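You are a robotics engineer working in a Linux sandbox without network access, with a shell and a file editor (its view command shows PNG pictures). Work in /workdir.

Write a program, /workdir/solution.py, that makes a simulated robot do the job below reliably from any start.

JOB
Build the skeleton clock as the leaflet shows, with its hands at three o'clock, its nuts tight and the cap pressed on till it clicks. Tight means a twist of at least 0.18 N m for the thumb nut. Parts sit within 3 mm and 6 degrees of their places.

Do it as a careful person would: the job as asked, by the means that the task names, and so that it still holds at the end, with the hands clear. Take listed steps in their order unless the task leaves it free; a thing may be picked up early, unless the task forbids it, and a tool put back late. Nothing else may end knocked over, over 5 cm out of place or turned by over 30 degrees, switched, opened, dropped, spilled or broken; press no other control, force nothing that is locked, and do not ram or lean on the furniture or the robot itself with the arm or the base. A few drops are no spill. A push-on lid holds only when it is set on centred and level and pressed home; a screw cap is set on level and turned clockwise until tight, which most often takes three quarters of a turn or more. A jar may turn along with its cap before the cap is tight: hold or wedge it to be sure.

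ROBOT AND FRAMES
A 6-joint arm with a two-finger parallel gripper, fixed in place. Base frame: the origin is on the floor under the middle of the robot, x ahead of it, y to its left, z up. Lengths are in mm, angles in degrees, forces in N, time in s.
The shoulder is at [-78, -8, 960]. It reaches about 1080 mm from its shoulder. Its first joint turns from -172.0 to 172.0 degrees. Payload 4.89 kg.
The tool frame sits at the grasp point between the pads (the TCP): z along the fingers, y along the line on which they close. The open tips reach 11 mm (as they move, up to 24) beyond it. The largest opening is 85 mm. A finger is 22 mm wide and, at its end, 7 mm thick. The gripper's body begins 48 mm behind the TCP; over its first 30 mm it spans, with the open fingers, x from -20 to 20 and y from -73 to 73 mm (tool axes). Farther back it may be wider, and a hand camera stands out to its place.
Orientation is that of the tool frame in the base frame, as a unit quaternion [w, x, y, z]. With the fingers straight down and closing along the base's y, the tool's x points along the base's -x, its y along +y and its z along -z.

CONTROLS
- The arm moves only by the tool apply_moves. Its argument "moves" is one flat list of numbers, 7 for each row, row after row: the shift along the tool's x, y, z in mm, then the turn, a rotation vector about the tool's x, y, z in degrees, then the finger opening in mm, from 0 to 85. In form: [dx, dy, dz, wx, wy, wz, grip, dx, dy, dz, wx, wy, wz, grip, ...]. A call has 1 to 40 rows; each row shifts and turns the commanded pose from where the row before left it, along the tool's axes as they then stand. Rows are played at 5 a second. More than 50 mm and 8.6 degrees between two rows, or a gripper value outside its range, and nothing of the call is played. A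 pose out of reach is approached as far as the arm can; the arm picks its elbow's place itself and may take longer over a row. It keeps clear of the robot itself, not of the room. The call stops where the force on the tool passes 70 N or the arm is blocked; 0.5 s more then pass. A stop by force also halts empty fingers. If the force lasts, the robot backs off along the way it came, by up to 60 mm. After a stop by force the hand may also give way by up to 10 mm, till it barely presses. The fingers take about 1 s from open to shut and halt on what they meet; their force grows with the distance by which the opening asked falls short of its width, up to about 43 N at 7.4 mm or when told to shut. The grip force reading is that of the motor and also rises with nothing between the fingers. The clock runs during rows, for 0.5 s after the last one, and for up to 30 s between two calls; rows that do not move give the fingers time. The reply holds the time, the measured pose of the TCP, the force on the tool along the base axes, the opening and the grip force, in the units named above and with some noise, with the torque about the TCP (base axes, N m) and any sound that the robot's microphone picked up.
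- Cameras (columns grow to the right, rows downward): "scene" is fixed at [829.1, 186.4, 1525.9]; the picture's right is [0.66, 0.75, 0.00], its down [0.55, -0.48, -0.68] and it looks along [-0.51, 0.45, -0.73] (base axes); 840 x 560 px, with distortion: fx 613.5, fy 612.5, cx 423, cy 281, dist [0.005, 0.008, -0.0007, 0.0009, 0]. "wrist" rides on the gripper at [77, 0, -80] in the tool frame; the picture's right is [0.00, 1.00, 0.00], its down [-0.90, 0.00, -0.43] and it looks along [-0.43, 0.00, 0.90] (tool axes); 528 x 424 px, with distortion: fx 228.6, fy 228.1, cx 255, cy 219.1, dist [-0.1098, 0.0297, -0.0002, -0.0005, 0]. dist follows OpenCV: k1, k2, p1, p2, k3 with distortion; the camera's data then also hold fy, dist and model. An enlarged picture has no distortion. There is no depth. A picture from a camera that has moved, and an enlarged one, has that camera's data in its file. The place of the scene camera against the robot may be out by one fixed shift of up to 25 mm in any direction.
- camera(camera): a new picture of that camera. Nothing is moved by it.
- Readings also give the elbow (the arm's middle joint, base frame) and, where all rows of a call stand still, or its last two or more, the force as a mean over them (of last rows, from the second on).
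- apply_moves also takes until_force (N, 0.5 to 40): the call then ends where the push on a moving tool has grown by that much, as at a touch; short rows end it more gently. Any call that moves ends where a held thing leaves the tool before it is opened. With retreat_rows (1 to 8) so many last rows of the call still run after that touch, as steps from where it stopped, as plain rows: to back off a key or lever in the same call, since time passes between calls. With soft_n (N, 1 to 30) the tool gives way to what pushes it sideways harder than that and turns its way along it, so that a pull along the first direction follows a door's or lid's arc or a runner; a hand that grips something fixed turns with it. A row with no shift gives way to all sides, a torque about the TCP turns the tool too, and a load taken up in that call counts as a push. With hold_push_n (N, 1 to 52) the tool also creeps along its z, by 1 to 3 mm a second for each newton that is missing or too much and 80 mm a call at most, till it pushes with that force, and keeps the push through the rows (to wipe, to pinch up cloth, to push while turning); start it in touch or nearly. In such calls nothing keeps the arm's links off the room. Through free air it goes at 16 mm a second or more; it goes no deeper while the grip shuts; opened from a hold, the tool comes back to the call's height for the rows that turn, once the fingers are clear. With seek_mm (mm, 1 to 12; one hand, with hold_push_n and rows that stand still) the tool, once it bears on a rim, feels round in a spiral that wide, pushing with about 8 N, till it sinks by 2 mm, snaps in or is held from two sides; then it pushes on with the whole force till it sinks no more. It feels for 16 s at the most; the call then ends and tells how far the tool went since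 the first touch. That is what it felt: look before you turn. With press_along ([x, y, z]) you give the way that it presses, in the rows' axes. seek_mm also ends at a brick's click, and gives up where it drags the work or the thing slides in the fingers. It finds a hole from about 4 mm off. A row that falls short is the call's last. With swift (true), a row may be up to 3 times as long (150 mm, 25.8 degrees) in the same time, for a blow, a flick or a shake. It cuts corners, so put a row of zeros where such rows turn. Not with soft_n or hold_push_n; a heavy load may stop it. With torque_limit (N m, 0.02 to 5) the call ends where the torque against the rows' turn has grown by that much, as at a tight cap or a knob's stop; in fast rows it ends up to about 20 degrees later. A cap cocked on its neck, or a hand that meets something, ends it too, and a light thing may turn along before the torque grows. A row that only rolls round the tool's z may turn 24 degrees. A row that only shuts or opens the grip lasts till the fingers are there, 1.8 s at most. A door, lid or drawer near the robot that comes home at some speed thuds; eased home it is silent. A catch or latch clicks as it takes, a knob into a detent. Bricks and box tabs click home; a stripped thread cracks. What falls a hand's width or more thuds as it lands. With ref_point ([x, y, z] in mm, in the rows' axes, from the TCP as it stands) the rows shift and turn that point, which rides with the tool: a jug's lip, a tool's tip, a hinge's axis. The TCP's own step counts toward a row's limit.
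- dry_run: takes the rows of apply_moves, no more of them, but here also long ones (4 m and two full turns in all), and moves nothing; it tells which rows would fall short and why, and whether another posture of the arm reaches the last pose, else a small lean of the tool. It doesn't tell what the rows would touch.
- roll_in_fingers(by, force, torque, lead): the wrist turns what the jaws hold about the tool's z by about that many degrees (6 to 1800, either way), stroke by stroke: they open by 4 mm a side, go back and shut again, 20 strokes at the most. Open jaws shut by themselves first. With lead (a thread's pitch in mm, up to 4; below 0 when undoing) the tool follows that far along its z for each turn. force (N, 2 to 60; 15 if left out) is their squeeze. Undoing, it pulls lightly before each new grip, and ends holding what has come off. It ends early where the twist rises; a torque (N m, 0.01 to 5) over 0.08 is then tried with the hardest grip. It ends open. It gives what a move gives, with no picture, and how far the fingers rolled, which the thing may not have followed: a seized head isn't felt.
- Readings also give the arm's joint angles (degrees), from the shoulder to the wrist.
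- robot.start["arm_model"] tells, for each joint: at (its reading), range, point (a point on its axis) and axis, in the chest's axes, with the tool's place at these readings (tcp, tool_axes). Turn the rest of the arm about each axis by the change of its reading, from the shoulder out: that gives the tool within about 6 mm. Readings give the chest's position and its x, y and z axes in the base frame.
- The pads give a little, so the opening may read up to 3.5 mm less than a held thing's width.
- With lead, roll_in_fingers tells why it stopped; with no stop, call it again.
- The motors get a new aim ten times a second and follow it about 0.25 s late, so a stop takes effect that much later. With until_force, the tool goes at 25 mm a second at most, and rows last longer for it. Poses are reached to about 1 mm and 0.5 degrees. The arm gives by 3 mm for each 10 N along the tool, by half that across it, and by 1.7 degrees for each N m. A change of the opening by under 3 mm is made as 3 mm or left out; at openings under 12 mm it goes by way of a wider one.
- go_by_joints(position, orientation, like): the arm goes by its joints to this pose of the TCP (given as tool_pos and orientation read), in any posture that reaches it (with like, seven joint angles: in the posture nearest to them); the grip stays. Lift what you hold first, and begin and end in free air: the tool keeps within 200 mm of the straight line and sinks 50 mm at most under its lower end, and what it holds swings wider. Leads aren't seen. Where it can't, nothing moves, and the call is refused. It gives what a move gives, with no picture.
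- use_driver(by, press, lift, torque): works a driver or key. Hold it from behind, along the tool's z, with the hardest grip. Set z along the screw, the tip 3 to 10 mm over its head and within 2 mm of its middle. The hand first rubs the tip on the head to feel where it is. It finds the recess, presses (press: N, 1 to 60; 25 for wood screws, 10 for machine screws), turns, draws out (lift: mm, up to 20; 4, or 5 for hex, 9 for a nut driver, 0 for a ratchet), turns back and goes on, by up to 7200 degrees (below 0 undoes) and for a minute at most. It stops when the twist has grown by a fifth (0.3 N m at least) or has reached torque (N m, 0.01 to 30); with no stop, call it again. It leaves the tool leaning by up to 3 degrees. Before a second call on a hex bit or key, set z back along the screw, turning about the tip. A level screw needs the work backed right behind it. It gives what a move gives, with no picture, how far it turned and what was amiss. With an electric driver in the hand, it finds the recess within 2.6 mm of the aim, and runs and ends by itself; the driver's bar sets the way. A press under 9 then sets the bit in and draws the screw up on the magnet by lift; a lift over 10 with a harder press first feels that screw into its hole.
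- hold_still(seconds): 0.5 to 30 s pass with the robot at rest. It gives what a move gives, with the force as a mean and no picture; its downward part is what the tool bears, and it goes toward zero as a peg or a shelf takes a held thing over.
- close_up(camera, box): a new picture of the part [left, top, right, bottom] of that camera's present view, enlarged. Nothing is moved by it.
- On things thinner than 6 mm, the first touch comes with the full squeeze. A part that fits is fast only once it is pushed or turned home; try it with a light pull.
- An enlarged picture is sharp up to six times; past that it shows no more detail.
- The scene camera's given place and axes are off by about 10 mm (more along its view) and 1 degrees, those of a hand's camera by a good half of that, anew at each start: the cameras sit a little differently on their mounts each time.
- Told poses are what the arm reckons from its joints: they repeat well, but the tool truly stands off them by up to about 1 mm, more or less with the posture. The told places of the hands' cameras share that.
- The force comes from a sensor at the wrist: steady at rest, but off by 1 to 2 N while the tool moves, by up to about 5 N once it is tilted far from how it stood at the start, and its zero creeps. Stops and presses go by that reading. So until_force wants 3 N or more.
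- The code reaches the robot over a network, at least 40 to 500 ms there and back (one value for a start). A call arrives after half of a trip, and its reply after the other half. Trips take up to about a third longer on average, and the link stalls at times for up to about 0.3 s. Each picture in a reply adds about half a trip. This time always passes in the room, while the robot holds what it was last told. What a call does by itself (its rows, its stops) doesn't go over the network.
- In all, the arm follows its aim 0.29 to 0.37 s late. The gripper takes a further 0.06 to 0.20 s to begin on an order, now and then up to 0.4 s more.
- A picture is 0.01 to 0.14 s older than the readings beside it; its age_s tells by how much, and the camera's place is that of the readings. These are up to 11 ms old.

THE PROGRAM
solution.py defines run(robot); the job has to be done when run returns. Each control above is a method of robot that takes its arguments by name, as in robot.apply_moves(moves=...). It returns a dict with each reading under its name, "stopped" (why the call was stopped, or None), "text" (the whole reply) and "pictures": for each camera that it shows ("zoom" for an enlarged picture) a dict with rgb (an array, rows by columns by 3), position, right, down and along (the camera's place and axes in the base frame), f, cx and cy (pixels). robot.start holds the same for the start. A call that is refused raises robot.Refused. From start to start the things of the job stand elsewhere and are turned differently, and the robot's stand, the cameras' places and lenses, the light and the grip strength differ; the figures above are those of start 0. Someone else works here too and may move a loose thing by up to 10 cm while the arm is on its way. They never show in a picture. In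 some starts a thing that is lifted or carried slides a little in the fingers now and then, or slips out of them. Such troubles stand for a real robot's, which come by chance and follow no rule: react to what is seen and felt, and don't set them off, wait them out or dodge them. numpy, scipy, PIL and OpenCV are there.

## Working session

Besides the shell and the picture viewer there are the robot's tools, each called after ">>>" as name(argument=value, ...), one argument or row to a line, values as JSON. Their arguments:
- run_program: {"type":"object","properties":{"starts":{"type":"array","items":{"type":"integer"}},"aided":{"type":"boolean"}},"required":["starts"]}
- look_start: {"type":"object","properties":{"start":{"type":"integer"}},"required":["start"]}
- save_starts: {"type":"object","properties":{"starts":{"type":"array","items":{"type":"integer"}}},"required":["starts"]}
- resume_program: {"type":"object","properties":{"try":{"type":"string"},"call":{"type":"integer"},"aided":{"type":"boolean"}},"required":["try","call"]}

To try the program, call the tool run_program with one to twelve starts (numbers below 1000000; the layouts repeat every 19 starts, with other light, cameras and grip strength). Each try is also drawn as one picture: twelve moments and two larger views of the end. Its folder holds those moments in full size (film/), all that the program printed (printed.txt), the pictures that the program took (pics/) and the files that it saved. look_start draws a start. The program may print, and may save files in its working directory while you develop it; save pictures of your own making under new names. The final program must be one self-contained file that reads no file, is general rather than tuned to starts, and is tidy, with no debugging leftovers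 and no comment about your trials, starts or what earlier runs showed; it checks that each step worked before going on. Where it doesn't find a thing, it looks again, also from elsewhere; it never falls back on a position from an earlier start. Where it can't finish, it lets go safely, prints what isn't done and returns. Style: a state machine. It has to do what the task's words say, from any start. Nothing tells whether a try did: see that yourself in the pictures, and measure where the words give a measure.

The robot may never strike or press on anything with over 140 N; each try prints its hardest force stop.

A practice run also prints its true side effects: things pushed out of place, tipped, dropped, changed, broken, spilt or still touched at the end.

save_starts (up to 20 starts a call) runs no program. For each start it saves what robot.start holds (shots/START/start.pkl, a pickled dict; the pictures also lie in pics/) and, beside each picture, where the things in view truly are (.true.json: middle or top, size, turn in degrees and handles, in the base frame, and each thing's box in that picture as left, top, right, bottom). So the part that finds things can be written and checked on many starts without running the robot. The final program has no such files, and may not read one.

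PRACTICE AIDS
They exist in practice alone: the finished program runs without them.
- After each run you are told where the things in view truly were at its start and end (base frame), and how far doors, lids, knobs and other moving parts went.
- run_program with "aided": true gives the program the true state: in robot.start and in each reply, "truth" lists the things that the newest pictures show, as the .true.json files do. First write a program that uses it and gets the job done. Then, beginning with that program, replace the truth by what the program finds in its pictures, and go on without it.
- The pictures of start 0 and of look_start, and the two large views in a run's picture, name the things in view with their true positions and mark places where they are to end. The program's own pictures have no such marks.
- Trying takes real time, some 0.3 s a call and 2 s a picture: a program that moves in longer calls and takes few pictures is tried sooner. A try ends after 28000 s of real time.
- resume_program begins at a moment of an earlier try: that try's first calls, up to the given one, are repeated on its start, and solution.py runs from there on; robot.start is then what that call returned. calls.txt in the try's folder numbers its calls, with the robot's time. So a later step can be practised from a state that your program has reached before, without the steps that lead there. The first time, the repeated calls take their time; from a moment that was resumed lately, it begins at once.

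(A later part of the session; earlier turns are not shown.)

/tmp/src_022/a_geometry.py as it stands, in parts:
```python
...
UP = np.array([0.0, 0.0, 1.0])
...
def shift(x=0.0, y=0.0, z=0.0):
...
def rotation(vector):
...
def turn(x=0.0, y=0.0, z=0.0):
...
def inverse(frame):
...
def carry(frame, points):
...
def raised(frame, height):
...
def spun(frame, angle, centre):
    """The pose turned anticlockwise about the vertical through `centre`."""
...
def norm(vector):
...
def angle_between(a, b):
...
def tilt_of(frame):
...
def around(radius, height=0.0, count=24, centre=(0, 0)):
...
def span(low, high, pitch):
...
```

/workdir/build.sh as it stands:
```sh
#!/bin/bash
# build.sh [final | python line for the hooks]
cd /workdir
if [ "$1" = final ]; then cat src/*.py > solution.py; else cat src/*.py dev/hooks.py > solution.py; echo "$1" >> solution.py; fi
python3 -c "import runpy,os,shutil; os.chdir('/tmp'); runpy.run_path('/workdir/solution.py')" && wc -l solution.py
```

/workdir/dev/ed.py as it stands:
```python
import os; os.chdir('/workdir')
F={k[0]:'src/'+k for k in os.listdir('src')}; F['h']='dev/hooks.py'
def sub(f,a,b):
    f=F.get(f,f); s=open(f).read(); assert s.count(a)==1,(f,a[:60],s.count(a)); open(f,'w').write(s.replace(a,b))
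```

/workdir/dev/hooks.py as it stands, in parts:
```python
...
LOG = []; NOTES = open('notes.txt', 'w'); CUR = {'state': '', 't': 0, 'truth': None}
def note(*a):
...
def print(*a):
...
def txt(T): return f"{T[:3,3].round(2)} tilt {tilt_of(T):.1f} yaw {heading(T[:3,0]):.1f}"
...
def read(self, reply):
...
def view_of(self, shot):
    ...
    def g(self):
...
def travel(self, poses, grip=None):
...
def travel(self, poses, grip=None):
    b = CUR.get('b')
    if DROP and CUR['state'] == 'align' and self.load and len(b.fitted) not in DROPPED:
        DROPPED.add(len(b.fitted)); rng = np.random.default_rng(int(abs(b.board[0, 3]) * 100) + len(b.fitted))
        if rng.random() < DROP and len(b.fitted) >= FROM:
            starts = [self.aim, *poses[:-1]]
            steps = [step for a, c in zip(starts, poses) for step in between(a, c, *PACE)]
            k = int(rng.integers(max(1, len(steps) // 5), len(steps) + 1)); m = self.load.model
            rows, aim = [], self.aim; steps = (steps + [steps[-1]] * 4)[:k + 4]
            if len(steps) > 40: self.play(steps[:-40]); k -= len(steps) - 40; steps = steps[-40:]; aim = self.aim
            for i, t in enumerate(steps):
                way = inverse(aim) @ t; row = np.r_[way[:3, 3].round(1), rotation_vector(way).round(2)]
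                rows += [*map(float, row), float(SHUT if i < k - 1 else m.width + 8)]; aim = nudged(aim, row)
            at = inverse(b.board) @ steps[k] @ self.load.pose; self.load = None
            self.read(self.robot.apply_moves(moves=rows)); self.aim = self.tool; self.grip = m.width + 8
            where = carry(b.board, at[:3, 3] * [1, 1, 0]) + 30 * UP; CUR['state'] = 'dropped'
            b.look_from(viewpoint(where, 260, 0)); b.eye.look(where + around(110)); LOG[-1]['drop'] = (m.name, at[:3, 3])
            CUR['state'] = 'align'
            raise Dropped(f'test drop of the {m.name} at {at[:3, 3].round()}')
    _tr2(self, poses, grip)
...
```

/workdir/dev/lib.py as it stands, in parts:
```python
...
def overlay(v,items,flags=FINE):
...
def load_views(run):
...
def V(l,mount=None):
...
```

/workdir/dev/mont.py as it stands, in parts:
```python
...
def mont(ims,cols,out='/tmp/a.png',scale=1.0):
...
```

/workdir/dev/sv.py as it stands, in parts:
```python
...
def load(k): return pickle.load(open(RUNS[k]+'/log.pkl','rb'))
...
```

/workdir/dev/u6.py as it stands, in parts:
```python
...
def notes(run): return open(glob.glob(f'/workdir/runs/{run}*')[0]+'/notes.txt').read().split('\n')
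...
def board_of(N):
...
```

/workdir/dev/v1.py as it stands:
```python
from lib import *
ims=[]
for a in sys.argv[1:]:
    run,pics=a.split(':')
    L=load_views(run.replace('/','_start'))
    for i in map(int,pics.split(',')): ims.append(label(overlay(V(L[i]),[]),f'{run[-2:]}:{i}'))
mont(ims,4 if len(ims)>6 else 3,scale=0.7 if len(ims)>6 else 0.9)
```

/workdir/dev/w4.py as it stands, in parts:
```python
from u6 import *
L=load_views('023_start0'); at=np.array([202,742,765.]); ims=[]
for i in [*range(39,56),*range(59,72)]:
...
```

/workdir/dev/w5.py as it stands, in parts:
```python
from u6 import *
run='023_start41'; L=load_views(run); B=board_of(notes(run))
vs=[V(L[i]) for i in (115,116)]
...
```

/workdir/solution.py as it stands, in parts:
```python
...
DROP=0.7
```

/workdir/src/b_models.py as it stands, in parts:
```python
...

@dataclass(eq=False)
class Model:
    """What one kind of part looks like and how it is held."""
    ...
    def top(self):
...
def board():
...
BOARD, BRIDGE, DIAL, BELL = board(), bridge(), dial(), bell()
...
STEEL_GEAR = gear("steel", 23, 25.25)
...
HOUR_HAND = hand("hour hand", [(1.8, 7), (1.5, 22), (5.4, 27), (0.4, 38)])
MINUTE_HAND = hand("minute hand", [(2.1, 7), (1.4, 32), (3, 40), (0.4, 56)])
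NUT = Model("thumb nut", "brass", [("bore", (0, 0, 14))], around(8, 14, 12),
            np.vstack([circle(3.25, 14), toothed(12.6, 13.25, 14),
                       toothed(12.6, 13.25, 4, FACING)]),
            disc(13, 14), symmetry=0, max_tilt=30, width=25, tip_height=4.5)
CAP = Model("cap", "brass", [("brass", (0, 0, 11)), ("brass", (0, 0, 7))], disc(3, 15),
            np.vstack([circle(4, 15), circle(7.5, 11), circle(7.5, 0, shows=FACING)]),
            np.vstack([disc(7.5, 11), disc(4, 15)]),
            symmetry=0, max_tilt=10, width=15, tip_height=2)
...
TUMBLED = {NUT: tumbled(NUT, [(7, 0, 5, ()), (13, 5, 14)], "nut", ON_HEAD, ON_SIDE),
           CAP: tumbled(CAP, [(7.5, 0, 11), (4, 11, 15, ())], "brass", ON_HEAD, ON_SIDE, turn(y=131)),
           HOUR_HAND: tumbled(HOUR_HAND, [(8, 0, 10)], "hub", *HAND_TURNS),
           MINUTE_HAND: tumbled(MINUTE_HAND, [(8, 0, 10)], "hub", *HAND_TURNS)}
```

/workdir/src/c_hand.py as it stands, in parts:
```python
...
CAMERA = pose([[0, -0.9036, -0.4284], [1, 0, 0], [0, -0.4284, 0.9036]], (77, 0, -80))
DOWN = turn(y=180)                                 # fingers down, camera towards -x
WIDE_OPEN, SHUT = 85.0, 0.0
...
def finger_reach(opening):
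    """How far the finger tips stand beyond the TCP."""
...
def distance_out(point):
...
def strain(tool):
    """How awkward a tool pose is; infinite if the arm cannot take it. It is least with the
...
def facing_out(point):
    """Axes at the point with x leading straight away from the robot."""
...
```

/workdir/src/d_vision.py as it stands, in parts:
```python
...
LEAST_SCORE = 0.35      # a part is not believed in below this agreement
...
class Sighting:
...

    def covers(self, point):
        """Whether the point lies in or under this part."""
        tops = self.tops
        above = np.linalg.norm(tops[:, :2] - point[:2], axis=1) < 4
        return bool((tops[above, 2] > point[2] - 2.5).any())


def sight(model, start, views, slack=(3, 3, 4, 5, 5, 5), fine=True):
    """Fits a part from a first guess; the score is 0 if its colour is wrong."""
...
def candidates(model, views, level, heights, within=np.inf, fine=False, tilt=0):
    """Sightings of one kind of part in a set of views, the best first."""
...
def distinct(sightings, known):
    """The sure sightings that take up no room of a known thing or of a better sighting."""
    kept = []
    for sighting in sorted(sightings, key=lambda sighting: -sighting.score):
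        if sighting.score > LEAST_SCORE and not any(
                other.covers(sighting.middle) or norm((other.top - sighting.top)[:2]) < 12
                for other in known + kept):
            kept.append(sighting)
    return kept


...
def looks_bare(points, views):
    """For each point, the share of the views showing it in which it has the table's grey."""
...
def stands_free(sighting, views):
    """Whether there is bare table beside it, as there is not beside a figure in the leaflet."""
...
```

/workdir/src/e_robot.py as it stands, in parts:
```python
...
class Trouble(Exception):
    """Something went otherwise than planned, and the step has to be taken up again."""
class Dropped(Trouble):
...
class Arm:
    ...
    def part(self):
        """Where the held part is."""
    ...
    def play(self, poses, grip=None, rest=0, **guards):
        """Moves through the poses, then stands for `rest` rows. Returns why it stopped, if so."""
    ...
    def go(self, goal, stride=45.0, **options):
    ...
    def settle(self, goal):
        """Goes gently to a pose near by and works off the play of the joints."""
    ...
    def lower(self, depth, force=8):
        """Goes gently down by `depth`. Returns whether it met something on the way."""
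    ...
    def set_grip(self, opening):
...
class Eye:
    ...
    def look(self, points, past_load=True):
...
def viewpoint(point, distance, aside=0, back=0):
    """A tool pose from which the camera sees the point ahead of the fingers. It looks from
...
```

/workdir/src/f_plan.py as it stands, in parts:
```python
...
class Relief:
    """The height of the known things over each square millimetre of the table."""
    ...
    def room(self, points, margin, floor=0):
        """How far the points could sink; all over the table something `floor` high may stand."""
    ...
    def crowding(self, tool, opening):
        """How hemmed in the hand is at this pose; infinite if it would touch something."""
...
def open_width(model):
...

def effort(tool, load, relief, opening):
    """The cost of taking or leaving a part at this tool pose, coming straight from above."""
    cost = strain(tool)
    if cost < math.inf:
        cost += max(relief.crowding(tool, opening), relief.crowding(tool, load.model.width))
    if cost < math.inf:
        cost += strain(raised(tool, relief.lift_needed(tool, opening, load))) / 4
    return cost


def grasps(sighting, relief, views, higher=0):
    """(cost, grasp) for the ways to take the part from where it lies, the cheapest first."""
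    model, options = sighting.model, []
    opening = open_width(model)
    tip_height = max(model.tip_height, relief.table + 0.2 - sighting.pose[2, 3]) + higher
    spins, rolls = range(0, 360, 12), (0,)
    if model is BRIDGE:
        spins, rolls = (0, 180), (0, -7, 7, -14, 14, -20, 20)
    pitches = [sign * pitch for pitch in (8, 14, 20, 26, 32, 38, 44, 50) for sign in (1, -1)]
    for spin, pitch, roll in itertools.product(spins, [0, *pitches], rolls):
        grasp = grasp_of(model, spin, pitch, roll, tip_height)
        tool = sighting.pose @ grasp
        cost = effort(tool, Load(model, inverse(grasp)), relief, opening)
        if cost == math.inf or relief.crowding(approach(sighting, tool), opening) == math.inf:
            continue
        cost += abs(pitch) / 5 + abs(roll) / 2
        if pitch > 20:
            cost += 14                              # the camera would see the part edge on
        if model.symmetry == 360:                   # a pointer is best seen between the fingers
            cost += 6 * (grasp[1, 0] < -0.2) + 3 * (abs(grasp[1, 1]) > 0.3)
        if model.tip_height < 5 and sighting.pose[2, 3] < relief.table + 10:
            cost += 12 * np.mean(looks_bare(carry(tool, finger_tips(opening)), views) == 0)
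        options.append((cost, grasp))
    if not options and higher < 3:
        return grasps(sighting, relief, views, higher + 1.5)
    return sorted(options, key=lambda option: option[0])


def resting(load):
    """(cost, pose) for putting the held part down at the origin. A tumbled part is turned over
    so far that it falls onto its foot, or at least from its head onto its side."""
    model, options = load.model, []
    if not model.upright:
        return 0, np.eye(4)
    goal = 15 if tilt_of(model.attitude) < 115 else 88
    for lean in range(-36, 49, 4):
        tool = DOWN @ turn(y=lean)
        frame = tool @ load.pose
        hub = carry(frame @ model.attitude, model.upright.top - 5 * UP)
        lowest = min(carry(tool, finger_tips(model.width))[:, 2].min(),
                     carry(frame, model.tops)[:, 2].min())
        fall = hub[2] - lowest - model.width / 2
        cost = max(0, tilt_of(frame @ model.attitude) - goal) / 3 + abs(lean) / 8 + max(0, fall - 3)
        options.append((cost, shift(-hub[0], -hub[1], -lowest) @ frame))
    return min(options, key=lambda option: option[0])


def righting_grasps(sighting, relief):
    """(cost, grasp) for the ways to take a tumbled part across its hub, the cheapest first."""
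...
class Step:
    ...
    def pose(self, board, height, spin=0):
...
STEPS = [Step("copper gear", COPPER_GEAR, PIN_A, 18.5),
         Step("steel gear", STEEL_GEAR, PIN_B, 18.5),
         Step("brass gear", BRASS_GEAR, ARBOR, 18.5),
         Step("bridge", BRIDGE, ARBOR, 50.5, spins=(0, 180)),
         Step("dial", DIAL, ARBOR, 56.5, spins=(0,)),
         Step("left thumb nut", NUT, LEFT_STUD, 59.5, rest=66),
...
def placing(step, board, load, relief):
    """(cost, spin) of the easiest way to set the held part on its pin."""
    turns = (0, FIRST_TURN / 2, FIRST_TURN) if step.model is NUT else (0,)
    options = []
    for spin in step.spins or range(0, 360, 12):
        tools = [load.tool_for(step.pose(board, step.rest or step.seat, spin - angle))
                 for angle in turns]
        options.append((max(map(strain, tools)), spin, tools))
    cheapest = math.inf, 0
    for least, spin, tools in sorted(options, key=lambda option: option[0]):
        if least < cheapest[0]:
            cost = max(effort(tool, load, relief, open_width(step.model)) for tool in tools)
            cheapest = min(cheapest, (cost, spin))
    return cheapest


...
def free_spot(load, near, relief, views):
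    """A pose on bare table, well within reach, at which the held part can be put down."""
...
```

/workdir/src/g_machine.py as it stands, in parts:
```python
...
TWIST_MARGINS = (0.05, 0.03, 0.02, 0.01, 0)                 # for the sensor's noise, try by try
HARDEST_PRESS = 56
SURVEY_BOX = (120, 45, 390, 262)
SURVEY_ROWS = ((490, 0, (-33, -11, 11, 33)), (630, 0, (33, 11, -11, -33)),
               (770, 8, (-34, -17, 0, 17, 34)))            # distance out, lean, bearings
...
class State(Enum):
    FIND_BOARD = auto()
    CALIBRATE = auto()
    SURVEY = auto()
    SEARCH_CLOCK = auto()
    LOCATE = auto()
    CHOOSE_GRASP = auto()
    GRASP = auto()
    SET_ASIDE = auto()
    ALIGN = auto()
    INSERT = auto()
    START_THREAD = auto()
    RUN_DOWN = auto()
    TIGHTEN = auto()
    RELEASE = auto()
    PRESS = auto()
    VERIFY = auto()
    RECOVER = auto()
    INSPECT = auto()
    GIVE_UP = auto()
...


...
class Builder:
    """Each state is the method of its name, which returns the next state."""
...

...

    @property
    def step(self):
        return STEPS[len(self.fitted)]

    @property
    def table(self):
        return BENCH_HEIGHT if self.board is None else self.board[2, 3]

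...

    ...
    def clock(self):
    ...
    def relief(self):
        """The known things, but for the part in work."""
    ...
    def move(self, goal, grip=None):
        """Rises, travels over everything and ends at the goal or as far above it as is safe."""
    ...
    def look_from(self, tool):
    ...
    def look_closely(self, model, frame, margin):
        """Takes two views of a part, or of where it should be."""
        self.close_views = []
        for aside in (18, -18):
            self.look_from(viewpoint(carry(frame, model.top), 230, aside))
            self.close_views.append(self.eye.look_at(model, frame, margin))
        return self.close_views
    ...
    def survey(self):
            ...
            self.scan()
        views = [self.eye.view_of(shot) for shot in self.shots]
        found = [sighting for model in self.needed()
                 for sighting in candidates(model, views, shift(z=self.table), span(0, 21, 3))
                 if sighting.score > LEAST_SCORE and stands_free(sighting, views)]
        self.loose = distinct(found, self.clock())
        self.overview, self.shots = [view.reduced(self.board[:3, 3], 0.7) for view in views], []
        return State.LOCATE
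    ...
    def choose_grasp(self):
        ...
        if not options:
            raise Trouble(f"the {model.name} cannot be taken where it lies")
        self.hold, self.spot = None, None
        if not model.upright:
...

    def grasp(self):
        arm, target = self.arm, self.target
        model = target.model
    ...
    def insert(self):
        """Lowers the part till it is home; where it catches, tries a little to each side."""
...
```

```bash
cd /workdir/dev && sed -n '/test drop of the bridge/,/done: bridge/p' ../runs/023_start41/notes.txt | grep -E "survey|choose" | cut -c1-200; cat > w6.py <<'E'
from u6 import *
run='023_start41'; L=load_views(run); B=board_of(notes(run))
vs=[V(L[i]) for i in (115,116)]
f=[]
for m in (DIAL,NUT,BELL,HOUR_HAND,MINUTE_HAND,CAP):
    f+=candidates(m,vs,shift(664.7,846.3,740),span(0,21,3),within=40,fine=m is DIAL)
for s in distinct(f,[]): print(s.model.name,txt(s.pose),s.score)
mont([overlay(v,[(s.model,s.pose) for s in distinct(f,[])]) for v in vs],2)
E
python3 w6.py
```

```text
  450.5 survey   -- bridge pic 94
  490.4 survey      bridge [540.75 651.93 755.47] tilt 2.6 yaw 9.9 0.81
  490.4 survey      minute hand [152.4  509.51 740.77] tilt 1.2 yaw -72.1 0.80
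  490.4 survey      thumb nut [651.41 580.43 740.49] tilt 2.6 yaw -0.0 0.79
  490.4 survey      thumb nut [563.79 543.79 739.86] tilt 1.0 yaw 0.0 0.79
  490.4 survey      hour hand [179.23 665.55 740.53] tilt 1.0 yaw 48.9 0.76
  490.4 survey      dial [664.49 845.55 751.35] tilt 8.8 yaw -30.5 0.76
  490.4 survey      cap [ 64.94 716.66 739.69] tilt 0.7 yaw 0.0 0.66
  490.4 survey      bell [ 72.62 887.78 740.12] tilt 2.3 yaw 0.0 0.65
  509.9 choose_g -- bridge pic 109
  509.9 choose_g    bridge [540.81 652.3  755.34] tilt 2.4 yaw -170.2 0.87 lean 0 posture [707.  34.] spot None
dial [664.82 846.62 750.31] tilt 8.7 yaw -30.4 0.8294918258468826
```

View /tmp/a.png

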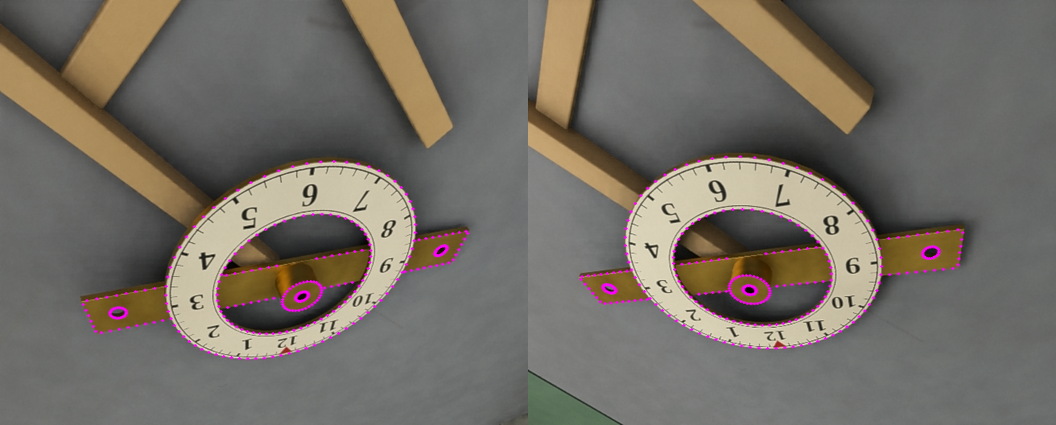

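```bash
cd /workdir/dev && cat > w6.py <<'E'
from u6 import *
def nm(m): return m.name + (' [%.0f]' % tilt_of(m.attitude) if m.upright else '')
run='023_start41'; L=load_views(run); B=board_of(notes(run))
views=[V(L[i]) for i in range(94,107)]
needed=[BRIDGE,DIAL,NUT,BELL,HOUR_HAND,MINUTE_HAND,CAP]
found=[s for m in needed for s in candidates(m,views,shift(z=B[2,3]),span(0,21,3)) if s.score>LEAST_SCORE and stands_free(s,views)]
loose=distinct(found,[Sighting(BOARD,B)]); loose=[s for s in loose if s.model is not BRIDGE]
guess=[s for s in loose if s.model is DIAL][0]
vs=[V(L[i]) for i in (115,116)]
level=shift(*guess.pose[:2,3],B[2,3]); f=[sight(DIAL,guess.pose,vs)]
for m in needed[1:]: f+=candidates(m,vs,level,span(0,21,3),within=40,fine=m is DIAL)
for s in f:
    if s.score>0.35: print(nm(s.model),txt(s.pose),round(s.score,2))
f=distinct(f,[]); t=f[0]; print(len(f))
rel=Relief(B[2,3],np.vstack([Sighting(BOARD,B).tops]+[s.tops for s in loose if s is not guess]))
print(len(grasps(t,rel,vs)))
E
python3 w6.py; grep -n "^ *5[45][0-9]\.[0-9] " ../runs/023_start41/notes.txt | cut -c1-200; grep "^ *4[0-9][0-9]\.[0-9] " ../runs/023_start41/notes.txt | grep -v "   z " | cut -c1-160 | head -20
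```

```text
dial [664.82 846.62 750.31] tilt 8.7 yaw -30.4 0.83
dial [664.82 846.61 750.31] tilt 8.7 yaw -30.4 0.83
dial [664.81 846.61 750.31] tilt 8.7 yaw -30.4 0.83
thumb nut [662.91 845.12 750.76] tilt 16.6 yaw -0.7 0.45
thumb nut [663.24 844.85 750.83] tilt 17.1 yaw -1.5 0.45
bell [679.54 854.72 742.18] tilt 23.2 yaw -1.7 0.53
2
11
192:  546.2 verify     board n 4 moved [0.02 0.13 0.  ] 0.03 miss 0.13 max 0.24
193:  546.2 verify     on pin [-0.11  0.69 50.22] tilt 0.1 yaw 0.1 0.54
194:  546.2 verify   >> done: bridge
195:  546.2 locate   -- dial pic 115
196:  553.3 choose_g -- dial pic 117
197:  553.3 choose_g >> CHOOSE_GRASP: the dial cannot be taken where it lies
198:  553.3 recover  -- dial pic 117
199:  553.3 verify   -- dial pic 117
  408.3 release  -- brass gear pic 84
  410.6 verify   -- brass gear pic 84
  417.4 verify     board n 4 moved [-0.25  0.11  0.  ] 0.03 miss 0.11 max 0.19
  417.4 verify     on pin [-0.12 -0.07 18.4 ] tilt 0.2 yaw 36.6 0.65
  417.4 verify   >> done: brass gear
  417.4 locate   -- bridge pic 87
  424.0 choose_g -- bridge pic 89
  424.0 choose_g    bridge [669.73 657.71 751.47] tilt 0.9 yaw 13.0 0.84 lean 8 posture [755.  26.] spot None
  424.0 grasp    -- bridge pic 89
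  437.5 grasp      target [669.77 657.89 751.43] tilt 1.1 yaw 13.0
  437.5 align    -- bridge pic 90
  445.7 align    >> ALIGN: test drop of the bridge at [158.   4.  94.]
  445.7 recover  -- bridge pic 91
  445.7 verify   -- bridge pic 91
  450.5 verify     board n 4 moved [-0.19  0.22  0.  ] 0.00 miss 0.07 max 0.11
  450.5 verify     on pin None
  450.5 survey   -- bridge pic 94
  490.4 survey      bridge [540.75 651.93 755.47] tilt 2.6 yaw 9.9 0.81
  490.4 survey      minute hand [152.4  509.51 740.77] tilt 1.2 yaw -72.1 0.80
  490.4 survey      thumb nut [651.41 580.43 740.49] tilt 2.6 yaw -0.0 0.79
```

```bash
cd /workdir/dev && cat > /tmp/e.py <<'E'
import sys; sys.path.insert(0,'/workdir/dev')
from ed import *
sub('d','''    @property
    def middle(self):
        return carry(self.pose, self.model.top / 2)

''','''    @property
    def core(self):
        """A ring of points well inside the part."""
        return carry(self.pose, around(self.model.width / 4, self.model.top[2] / 2, 8))

''')
sub('d','''    def covers(self, point):
        """Whether the point lies in or under this part."""
        tops = self.tops
        above = np.linalg.norm(tops[:, :2] - point[:2], axis=1) < 4
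        return bool((tops[above, 2] > point[2] - 2.5).any())
''','''    def covers(self, points):
        """Whether a fair share of the points lies in or under this part."""
        offsets = self.tops - points[:, None]
        above = (np.linalg.norm(offsets[..., :2], axis=2) < 3) & (offsets[..., 2] > -2.5)
        return above.any(1).mean() > 0.3
''')
sub('d','other.covers(sighting.middle)','other.covers(sighting.core)')
sub('f','if not options and higher < 3:','if not options and higher < 4.5:')
sub('f','''@dataclass(eq=False)
class Step:''','''def dragging(sighting, relief, views):
    """A pose that sets the shut finger tips on the part, and a shift that slides it clear."""
    model, body = sighting.model, carry(sighting.pose, sighting.model.body[::3])
    least_room, ways, tools = min(relief.room(body, 1), 0) - 1.5, [], []
    for way in around(40, count=16):
        if all(relief.room(body + way * share, 1) > least_room for share in (0.3, 0.6, 1)):
            under = (body + way) * [1, 1, 0] + relief.table * UP
            ways.append((sum(relief.room(body + way, margin) < -2 for margin in (8, 16, 24))
                         + max(0, distance_out(sighting.top + way) - 850) / 10
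                         - 6 * looks_bare(under, views).mean(), way))
    for touch, spin, pitch in itertools.product([model.top, *model.face[::4]], range(0, 360, 20),
                                                (0, 10, 20, 30, -10, -20, -30)):
        tool = (shift(*carry(sighting.pose, touch)) @ turn(z=spin) @ turn(y=-pitch) @ DOWN
                @ shift(-9 * np.sign(pitch), 0, -finger_reach(SHUT)))
        cost = strain(raised(tool, 20)) + abs(pitch) / 5 + norm(touch - model.top) / 2
        if cost < math.inf:
            tools.append((cost + relief.crowding(tool, SHUT), tool))
    if not ways or min((cost for cost, _ in tools), default=math.inf) == math.inf:
        raise Trouble(f"the {model.name} cannot be taken where it lies")
    return cheapest(tools)[1], cheapest(ways)[1]


@dataclass(eq=False)
class Step:''')
sub('f','''def effort(tool, load, relief, opening):''','''def cheapest(options):
    return min(options, key=lambda option: option[0])


def effort(tool, load, relief, opening):''')
sub('f','''    return min(options, key=lambda option: option[0])


def righting''','''    return cheapest(options)


def righting''')
sub('f','''    cheapest = math.inf, 0
    for least, spin, tools in sorted(options, key=lambda option: option[0]):
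        if least < cheapest[0]:
            cost = max(effort(tool, load, relief, open_width(step.model)) for tool in tools)
            cheapest = min(cheapest, (cost, spin))
    return cheapest
''','''    easiest = math.inf, 0
    for least, spin, tools in sorted(options, key=lambda option: option[0]):
        if least < easiest[0]:
            cost = max(effort(tool, load, relief, open_width(step.model)) for tool in tools)
            easiest = min(easiest, (cost, spin))
    return easiest
''')
sub('g','''    CHOOSE_GRASP = auto()
''','''    CHOOSE_GRASP = auto()
    DRAG = auto()
''')
sub('g','''            raise Trouble(f"the {model.name} cannot be taken where it lies")
        self.hold''','''            return State.DRAG
        self.hold''')
sub('g','''    def grasp(self):
''','''    def drag(self):
        """Slides a part that is hemmed in, or too far off, along under the finger tips."""
        arm, target = self.arm, self.target
        tool, way = dragging(target, self.relief(), self.overview)
        self.move(raised(tool, 25))
        arm.set_grip(SHUT)
        arm.settle(raised(tool, 15))
        if not arm.lower(20, force=4):
            raise Trouble(f"the {target.model.name} is not felt")
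        arm.go(shift(*way) @ arm.aim, stride=4, until_force=15)
        arm.go(raised(arm.aim, 20), stride=10)
        target.pose = shift(*(arm.tool - tool)[:2, 3]) @ target.pose
        self.now.setbacks += 1
        return State.LOCATE

    def grasp(self):
''')
sub('g','''        """Takes two views of a part, or of where it should be."""
        self.close_views = []
        for aside in (18, -18):
            self.look_from(viewpoint(carry(frame, model.top), 230, aside))
''','''        """Takes two views of a part, or of where it should be, leaning a little as it does."""
        self.close_views, point = [], carry(frame, model.top)
        out, left, _ = 30 * frame[:3, 2] @ facing_out(point)[:3, :3] * (tilt_of(frame) > 35)
        for aside in (18, -18):
            self.look_from(viewpoint(point, 230, aside - left, -round(out)))
''')
sub('g','''        views = [self.eye.view_of(shot) for shot in self.shots]
        found = [sighting for model in self.needed()
                 for sighting in candidates(model, views, shift(z=self.table), span(0, 21, 3))
                 if sighting.score > LEAST_SCORE and stands_free(sighting, views)]
        self.loose = distinct(found, self.clock())
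''','''        views, level = [self.eye.view_of(shot) for shot in self.shots], shift(z=self.table)
        found = [sighting for model in self.needed()
                 for sighting in candidates(model, views, level, span(0, 21, 3))]
        if self.now.setbacks:
            found += candidates(self.step.model, views, level, span(0, 30, 5), tilt=STEEPEST)
        self.loose = distinct([sighting for sighting in found if sighting.score > LEAST_SCORE
                               and stands_free(sighting, views)], self.clock())
''')
sub('g','''HARDEST_PRESS = 56
''','''HARDEST_PRESS = 56
STEEPEST = 72           # how far a part may lean after a fall
''')
E
python3 /tmp/e.py; python3 w6.py; cat > w7.py <<'E'
from u6 import *
def nm(m): return m.name + (' [%.0f]' % tilt_of(m.attitude) if m.upright else '')
run='023_start0'; L=load_views(run); B=board_of(notes(run)); views=[V(L[i]) for i in range(39,52)]
t=time.time(); f=candidates(STEEL_GEAR,views,shift(z=B[2,3]),span(0,30,5),tilt=72); print(time.time()-t)
f=distinct([s for s in f if s.score>0.35 and stands_free(s,views)],[Sighting(BOARD,B)])
for s in f: print(nm(s.model),txt(s.pose),round(s.score,2))
s=f[0]; rel=Relief(B[2,3],Sighting(BOARD,B).tops)
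out,left,_=30*s.pose[:3,2]@facing_out(s.top)[:3,:3]
for a in (18,-18): print(angle_between((viewpoint(s.top,230,a-left,-round(out))@CAMERA)[:3,3]-s.top,s.pose[:3,2]))
s2=Sighting(s.model,s.pose@np.eye(4)); 
for z in (0,90,180,270):
    s2.pose=spun(s.pose,z,s.top); out,left,_=30*s2.pose[:3,2]@facing_out(s.top)[:3,:3]
    o=grasps(s2,rel,views)
    print(z,[round(angle_between((viewpoint(s.top,230,a-left,-round(out))@CAMERA)[:3,3]-s.top,s2.pose[:3,2])) for a in (18,-18)],len(o),[(round(c),round(tilt_of(g@DOWN)),round(tilt_of(s2.pose@g@DOWN))) for c,g in o[:3]])
run='023_start1'; L=load_views(run); B=board_of(notes(run)); views=[V(L[i]) for i in range(238,251)]
s=Sighting(TUMBLED[HOUR_HAND][0],pose(rotation((0,0,124.5)),(620.77,401.57,740)))
rel=Relief(B[2,3],np.vstack([Sighting(BOARD,B).tops]+[carry(st.pose(B,st.seat),st.model.tops) for st in STEPS[:9]]))
t=time.time(); tool,way=dragging(s,rel,views); print(time.time()-t,txt(inverse(B)@tool),way@B[:3,:3],txt(inverse(B)@s.pose))
s.pose=shift(*way)@s.pose; print(len(righting_grasps(s,rel)))
E
python3 w7.py
```

```text
dial [664.82 846.62 750.31] tilt 8.7 yaw -30.4 0.83
dial [664.82 846.61 750.31] tilt 8.7 yaw -30.4 0.83
dial [664.81 846.61 750.31] tilt 8.7 yaw -30.4 0.83
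thumb nut [662.91 845.12 750.76] tilt 16.6 yaw -0.7 0.45
thumb nut [663.24 844.85 750.83] tilt 17.1 yaw -1.5 0.45
bell [679.54 854.72 742.18] tilt 23.2 yaw -1.7 0.53
2
11
2.5446908473968506
steel gear [200.77 751.91 759.96] tilt 65.6 yaw 13.9 0.6
28.513303641270195
36.12894340218088
0 [29, 36] 125 [(5, 14, 60), (6, 20, 58), (6, 26, 51)]
90 [27, 58] 34 [(14, 50, 16), (14, 44, 22), (14, 50, 18)]
180 [67, 62] 58 [(18, 44, 54), (18, 44, 35), (18, 50, 32)]
270 [55, 19] 175 [(3, 0, 66), (3, 0, 66), (4, 8, 62)]
0.24261999130249023 [-118.81  -23.18   35.29] tilt 150.0 yaw -122.8 [-17.5   35.97   0.  ] [-116.48  -19.57   -0.15] tilt 0.0 yaw 161.7
126
```

```bash
cd /workdir/dev && cat > /tmp/e.py <<'E'
import sys; sys.path.insert(0,'/workdir/dev')
from ed import *
sub('d','''    @property
    def core(self):
        """A ring of points well inside the part."""
        return carry(self.pose, around(self.model.width / 4, self.model.top[2] / 2, 8))

''','')
sub('d','''    def covers(self, points):
        """Whether a fair share of the points lies in or under this part."""
        offsets = self.tops - points[:, None]
        above = (np.linalg.norm(offsets[..., :2], axis=2) < 3) & (offsets[..., 2] > -2.5)
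        return above.any(1).mean() > 0.3
''','''    def excludes(self, other):
        """Whether the other thing's middle lies in or under this one, or their hubs collide."""
        offsets, apart = self.tops - carry(other.pose, other.model.top / 2), self.top - other.top
        covered = (np.linalg.norm(offsets[:, :2], axis=1) < 4) & (offsets[:, 2] > -2.5)
        hubs = (self.model.width + other.model.width) / 2 - 4 if abs(apart[2]) < 20 else 12
        return covered.any() or norm(apart[:2]) < hubs
''')
sub('d','''        if sighting.score > LEAST_SCORE and not any(
                other.covers(sighting.core) or norm((other.top - sighting.top)[:2]) < 12
                for other in known + kept):
''','''        if sighting.score > LEAST_SCORE and not any(other.excludes(sighting)
                                                    for other in known + kept):
''')
s=open(F['f']).read(); a=s.index('def dragging'); b=s.index('@dataclass(eq=False)\nclass Step')
s=s[:a]+'''def dragging(sighting, relief, views):
    """A pose that sets the shut finger tips on the part, and a shift that slides it clear."""
    model, body = sighting.model, carry(sighting.pose, sighting.model.body[::3])
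    least_room = min(relief.room(body, 1), 0) - 1.5

    def tightness(way):
        if any(relief.room(body + way * share, 1) < least_room for share in (0.3, 0.6, 1)):
            return math.inf
        return (sum(relief.room(body + way, margin) < -2 for margin in (8, 16, 24))
                + max(0, distance_out(sighting.top + way) - 850) / 10
                - 6 * looks_bare((body + way) * [1, 1, 0] + relief.table * UP, views).mean())

    way, options = min(around(40, count=16), key=tightness), []
    for touch, spin, pitch in itertools.product([model.top, *model.face[::4]], range(0, 360, 20),
                                                (0, 10, 20, 30, -10, -20, -30)):
        tool = (shift(*carry(sighting.pose, touch)) @ turn(z=spin) @ turn(y=-pitch) @ DOWN
                @ shift(-9 * np.sign(pitch), 0, -finger_reach(SHUT)))
        options.append((strain(raised(tool, 20)) + abs(pitch) / 5 + norm(touch - model.top) / 2
                        + max(relief.crowding(shift(*way * share) @ tool, SHUT)
                              for share in (0, 0.5, 1)), tool))
    cost, tool = cheapest(options)
    if cost + tightness(way) == math.inf:
        raise Trouble(f"the {model.name} cannot be taken where it lies")
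    return tool, way


'''+s[b:]
open(F['f'],'w').write(s)
sub('h',"if rng.random() < DROP and len(b.fitted) >= FROM:","if rng.random() < DROP and len(b.fitted) >= FROM:")
s=open(F['h']).read()+'''
FORCE_DRAG = False; DRAGGED = set(); TUMBLE = 0; TUMBLED_STEPS = set()
_cg = Builder.choose_grasp
def choose_grasp(self):
    if FORCE_DRAG and len(self.fitted) not in DRAGGED:
        DRAGGED.add(len(self.fitted)); note('  forced drag from', txt(self.target.pose)); return State.DRAG
    return _cg(self)
Builder.choose_grasp = choose_grasp
_al = Builder.align
def align(self):
    arm = self.arm; n = len(self.fitted); m = arm.load.model
    if TUMBLE and m in TUMBLED and n not in TUMBLED_STEPS and n >= FROM:
        TUMBLED_STEPS.add(n); rng = np.random.default_rng(int(abs(self.board[0, 3]) * 100) + n + TUMBLE)
        spot = free_spot(arm.load, carry(self.board, (0, -150, 0)), self.relief(), self.overview)
        tool = facing_out(spot[:3, 3] + (rng.uniform(50, 90)) * UP) @ turn(y=-45) @ DOWN
        self.move(tool); arm.travel([tool]); arm.load = None
        arm.play([tool @ turn(y=4 * k) for k in range(1, 4)], m.width + 12)
        CUR['state'] = 'dropped'; self.look_from(viewpoint(spot[:3, 3], 260, 0)); self.eye.look(spot[:3, 3] + around(80)); LOG[-1]['drop'] = (m.name, spot[:3, 3])
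        raise Dropped(f'test tumble of the {m.name}')
    return _al(self)
Builder.align = align
'''
open(F['h'],'w').write(s)
E
python3 /tmp/e.py; python3 w6.py | tail -2; python3 w7.py | tail -2; cd ..; ./build.sh "FORCE_DRAG=True; ONLY=[0,7,8,11]"
```

```text
1
11
0.6003248691558838 [-118.81  -23.18   35.29] tilt 150.0 yaw -122.8 [-17.5   35.97   0.  ] [-116.48  -19.57   -0.15] tilt 0.0 yaw 161.7
126
2151 solution.py
```

>>> run_program(
  starts=[1,7],
)

```text
start 1: the program ran to its end; ended at 603 s after 300 calls; force stops 0; side effects: none; picture: runs/024_start1/film.png
truly, at the start (base frame, mm): clock backboard middle [740.0, 366.0, 790.0], turned -37.0 degrees; copper gear middle [571.0, 472.0, 748.0], turned 47.0 degrees; steel gear middle [670.0, 532.0, 765.0], turned -128.0 degrees; brass gear middle [638.0, 640.0, 756.0], turned 79.0 degrees; steel bridge middle [877.0, 153.0, 755.0], turned -41.0 degrees; clock dial middle [993.0, 245.0, 757.0], turned -123.0 degrees; hour hand middle [538.0, 394.0, 745.0], turned -95.0 degrees; minute hand middle [503.0, 327.0, 745.0], turned -32.0 degrees; clock bell middle [374.0, 559.0, 750.0], turned -67.0 degrees; thumb nut middle [657.0, 169.0, 747.0], turned 65.0 degrees; thumb nut middle [769.0, 164.0, 747.0], turned 117.0 degrees; thumb nut middle [848.0, 104.0, 747.0], turned 146.0 degrees; brass cap middle [470.0, 539.0, 747.0], turned 78.0 degrees
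truly, at the end (base frame, mm): clock backboard middle [740.0, 366.0, 790.0], turned -37.0 degrees; copper gear middle [687.0, 318.0, 767.0], turned 23.0 degrees; steel gear middle [670.0, 532.0, 765.0], turned -128.0 degrees; brass gear middle [638.0, 640.0, 756.0], turned 79.0 degrees; steel bridge middle [877.0, 153.0, 755.0], turned -41.0 degrees; clock dial middle [993.0, 245.0, 757.0], turned -123.0 degrees; hour hand middle [538.0, 394.0, 745.0], turned -95.0 degrees; minute hand middle [503.0, 327.0, 745.0], turned -32.0 degrees; clock bell middle [790.0, 433.0, 781.0], turned -92.0 degrees; thumb nut middle [791.0, 433.0, 799.0], turned 114.0 degrees; thumb nut middle [769.0, 164.0, 747.0], turned 117.0 degrees; thumb nut middle [848.0, 104.0, 747.0], turned 146.0 degrees; brass cap middle [725.0, 347.0, 839.0], turned 50.0 degrees; dial rest middle [930.0, 213.0, 746.0], turned -41.0 degrees; leaflet middle [907.0, 625.0, 873.0], turned -50.0 degrees; peg board middle [585.0, 622.0, 752.0], turned -53.0 degrees
132 DRAG: the copper gear is not felt
end 603 s, real 436 s, cpu 48, 361 MB, steps 4

start 7: the program ran to its end; ended at 671 s after 380 calls; force stops 0; side effects: none; picture: runs/024_start7/film.png
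truly, at the start (base frame, mm): clock backboard middle [360.0, 737.0, 790.0], turned -7.0 degrees; copper gear middle [145.0, 600.0, 748.0], turned -110.0 degrees; steel gear middle [62.0, 546.0, 751.0], turned -31.0 degrees; brass gear middle [136.0, 797.0, 769.0], turned -82.0 degrees; steel bridge middle [591.0, 608.0, 755.0], turned -17.0 degrees; clock dial middle [599.0, 744.0, 758.0], turned 71.0 degrees; hour hand middle [148.0, 679.0, 745.0], turned -25.0 degrees; minute hand middle [60.0, 681.0, 745.0], turned 162.0 degrees; clock bell middle [-139.0, 732.0, 750.0], turned 124.0 degrees; thumb nut middle [386.0, 561.0, 747.0], turned 170.0 degrees; thumb nut middle [562.0, 518.0, 747.0], turned -66.0 degrees; thumb nut middle [722.0, 627.0, 747.0], turned -176.0 degrees; brass cap middle [34.0, 565.0, 747.0], turned 154.0 degrees
truly, at the end (base frame, mm): clock backboard middle [365.0, 736.0, 790.0], turned -10.0 degrees; copper gear middle [339.0, 669.0, 767.0], turned -166.0 degrees; steel gear middle [61.0, 545.0, 751.0], turned -31.0 degrees; brass gear middle [136.0, 797.0, 769.0], turned -82.0 degrees; steel bridge middle [591.0, 608.0, 755.0], turned -17.0 degrees; clock dial middle [599.0, 744.0, 758.0], turned 71.0 degrees; hour hand middle [148.0, 679.0, 745.0], turned -25.0 degrees; minute hand middle [60.0, 681.0, 745.0], turned 162.0 degrees; clock bell middle [328.0, 813.0, 767.0], turned 117.0 degrees; thumb nut middle [386.0, 561.0, 747.0], turned 170.0 degrees; thumb nut middle [562.0, 518.0, 747.0], turned -66.0 degrees; thumb nut middle [722.0, 627.0, 747.0], turned -176.0 degrees; brass cap middle [34.0, 565.0, 747.0], turned 154.0 degrees; leaflet middle [426.0, 1043.0, 873.0], turned 3.0 degrees; peg board middle [83.0, 810.0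, 752.0], turned 10.0 degrees; dial rest middle [615.0, 684.0, 746.0], turned -17.0 degrees
215 ALIGN: the bell slipped out of the fingers
235 GRASP: the fingers closed to 28.4 mm, not on the bell
258 GRASP: the fingers closed to 30.8 mm, not on the bell
346 GRASP: the fingers closed to 50.4 mm, not on the bell
426 GRASP: the fingers closed to 50.4 mm, not on the bell
505 GRASP: the fingers closed to 50.4 mm, not on the bell
581 GRASP: the fingers closed to 50.4 mm, not on the bell
658 GRASP: the fingers closed to 50.4 mm, not on the bell
668 not done: bell, bell's thumb nut, cap
end 671 s, real 416 s, cpu 72, 385 MB, steps 1
```

```bash
cd /workdir/dev && grep -E "drag|forced|choose_g   " ../runs/024_start1/notes.txt | cut -c1-150; echo; sed -n '/done: copper/,$p' ../runs/024_start7/notes.txt | grep -vE "survey      [^b]|grasp       z|board n" | cut -c1-190 | head -58
```

```text
  118.6 locate     forced drag from [571.14 472.46 740.09] tilt 0.1 yaw 11.5
  118.6 drag     -- copper gear pic 26
  132.0 drag     >> DRAG: the copper gear is not felt
  199.0 choose_g    copper gear [621.41 440.17 740.15] tilt 0.0 yaw 11.6 0.74 lean 8 posture [569.  16.] spot None
  246.5 locate     forced drag from [374.14 558.79 739.55] tilt 0.2 yaw 0.1
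  246.5 drag     -- bell pic 52
  256.9 drag        z 44.7 F [-0.8  0.2  1.5] Tz 0.01 w 0.0  stopped in row 10: the force on the tool changed by as much as was ask 
  268.8 choose_g    bell [374.55 558.8  740.15] tilt 0.0 yaw 0.0 0.79 lean 0 posture [529.   1.] spot None
  314.1 locate     forced drag from [656.77 169.41 740.55] tilt 3.6 yaw 0.1
  314.1 drag     -- bell's thumb nut pic 62
  326.5 drag        z 37.5 F [-0.3  0.6  1.1] Tz -0.01 w 0.0  stopped in row 10: the force on the tool changed by as much as was ask 
  338.2 choose_g    thumb nut [656.86 168.75 740.15] tilt 0.0 yaw 0.0 0.69 lean 0 posture [508.  -9.] spot None
  516.4 locate     forced drag from [469.53 538.96 740.17] tilt 0.4 yaw 0.0
  516.4 drag     -- cap pic 72
  529.0 drag        z 38.6 F [ 0.4 -0.3  0.8] Tz 0.01 w 0.0  stopped in row 8: the force on the tool changed by as much as was aske 
  540.4 choose_g    cap [471.67 539.21 740.15] tilt 0.0 yaw 0.0 0.78 lean 0 posture [567.   5.] spot None

  162.8 verify   >> done: copper gear
  162.8 locate   -- bell pic 34
  170.0 locate     forced drag from [-139.41  731.39  739.95] tilt 0.9 yaw 0.0
  170.0 drag     -- bell pic 36
  181.3 drag        z 44.7 F [ 0.  -1.2  0. ] Tz 0.01 w 0.0  stopped in row 10: the force on the tool changed by as much as was ask 
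  185.4 locate   -- bell pic 36
  192.2 choose_g -- bell pic 38
  192.2 choose_g    bell [-139.66  731.76  740.68] tilt 0.0 yaw 0.0 0.74 lean 0 posture [648.  -1.] spot None
  192.2 grasp    -- bell pic 38
  205.6 grasp      target [-139.48  732.19  740.68] tilt 0.0 yaw 0.0
  205.6 align    -- bell pic 39
  214.7 align       z 92.2 F [ 0.1 -1.  -1.1] Tz 0.0 w 39.6 part [ 0.08 -0.58 71.8 ] tilt 0.1 yaw -36.0 stopped in row 40: the held thing left the tool; the commanded pose is 
  214.7 align      travel fail: wanted [370.07 820.55 833.1 ] tilt 179.8 yaw -126.8 is [370.1 820.  832.9] tilt 179.7 yaw -126.8 posture [(np.float64(655.0), np.float64(-1.0)), (np.float64(6
  214.7 align    >> ALIGN: the bell slipped out of the fingers
  214.7 recover  -- bell pic 39
  216.6 verify   -- bell pic 39
  221.9 verify     on pin [ 1.27  0.9  32.2 ] tilt 16.5 yaw 0.8 0.32
  221.9 choose_g -- bell pic 42
  221.9 choose_g    bell [371.47 820.92 772.88] tilt 16.5 yaw -6.3 0.32 lean 0 posture [713.  17.] spot None
  221.9 grasp    -- bell pic 42
  235.4 grasp    >> GRASP: the fingers closed to 28.4 mm, not on the bell
  235.4 recover  -- bell pic 43
  237.3 verify   -- bell pic 43
  243.9 verify     on pin [ 3.43 -6.34 34.26] tilt 16.0 yaw 0.9 0.37
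  243.9 choose_g -- bell pic 46
  243.9 choose_g    bell [374.65 812.81 774.94] tilt 16.0 yaw -6.2 0.37 lean 0 posture [705. -43.] spot None
  243.9 grasp    -- bell pic 46
  258.3 grasp    >> GRASP: the fingers closed to 30.8 mm, not on the bell
  258.3 recover  -- bell pic 47
  260.3 verify   -- bell pic 47
  279.4 verify     on pin None
  279.4 survey   -- bell pic 54
  320.5 survey      bell [ 61.73 548.82 741.39] tilt 10.0 yaw -0.3 0.57
  320.5 survey      bell [666.11 584.69 737.67] tilt 11.4 yaw 1.1 0.50
  320.5 survey      bell [589.52 606.04 737.78] tilt 5.4 yaw -0.1 0.43
  320.5 survey      bell [507.7  631.27 737.7 ] tilt 10.8 yaw -0.1 0.36
  320.5 locate   -- bell pic 67
  332.3 choose_g -- bell pic 69
  332.3 choose_g    bell [ 60.82 547.97 742.35] tilt 4.5 yaw -0.0 0.52 lean 0 posture [416. -46.] spot None
  332.3 grasp    -- bell pic 69
  345.7 grasp    >> GRASP: the fingers closed to 50.4 mm, not on the bell
  345.7 recover  -- bell pic 70
  347.0 verify   -- bell pic 70
  355.7 verify     on pin None
  355.7 survey   -- bell pic 73
  399.4 survey      bell [ 60.68 545.58 740.22] tilt 1.2 yaw 0.0 0.56
  399.4 survey      bell [665.38 585.02 738.35] tilt 13.2 yaw 1.2 0.45
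  399.4 survey      bell [589.24 604.88 738.15] tilt 9.1 yaw -0.7 0.44
  399.4 survey      bell [509.51 635.   737.83] tilt 8.0 yaw 0.7 0.41
  399.4 locate   -- bell pic 86
  410.5 choose_g -- bell pic 88
  410.5 choose_g    bell [ 61.02 544.7  743.2 ] tilt 4.4 yaw -0.2 0.61 lean 0 posture [452. -44.] spot None
  410.5 grasp    -- bell pic 88
  425.5 grasp    >> GRASP: the fingers closed to 50.4 mm, not on the bell
  425.5 recover  -- bell pic 89
  426.8 verify   -- bell pic 89
  435.6 verify     on pin None
  435.6 survey   -- bell pic 92
```

```bash
cd /workdir/dev && python3 v1.py 024/7:38,39,40,42,43,44,45,46,47,48,49,50
```

```text
(no output)
```

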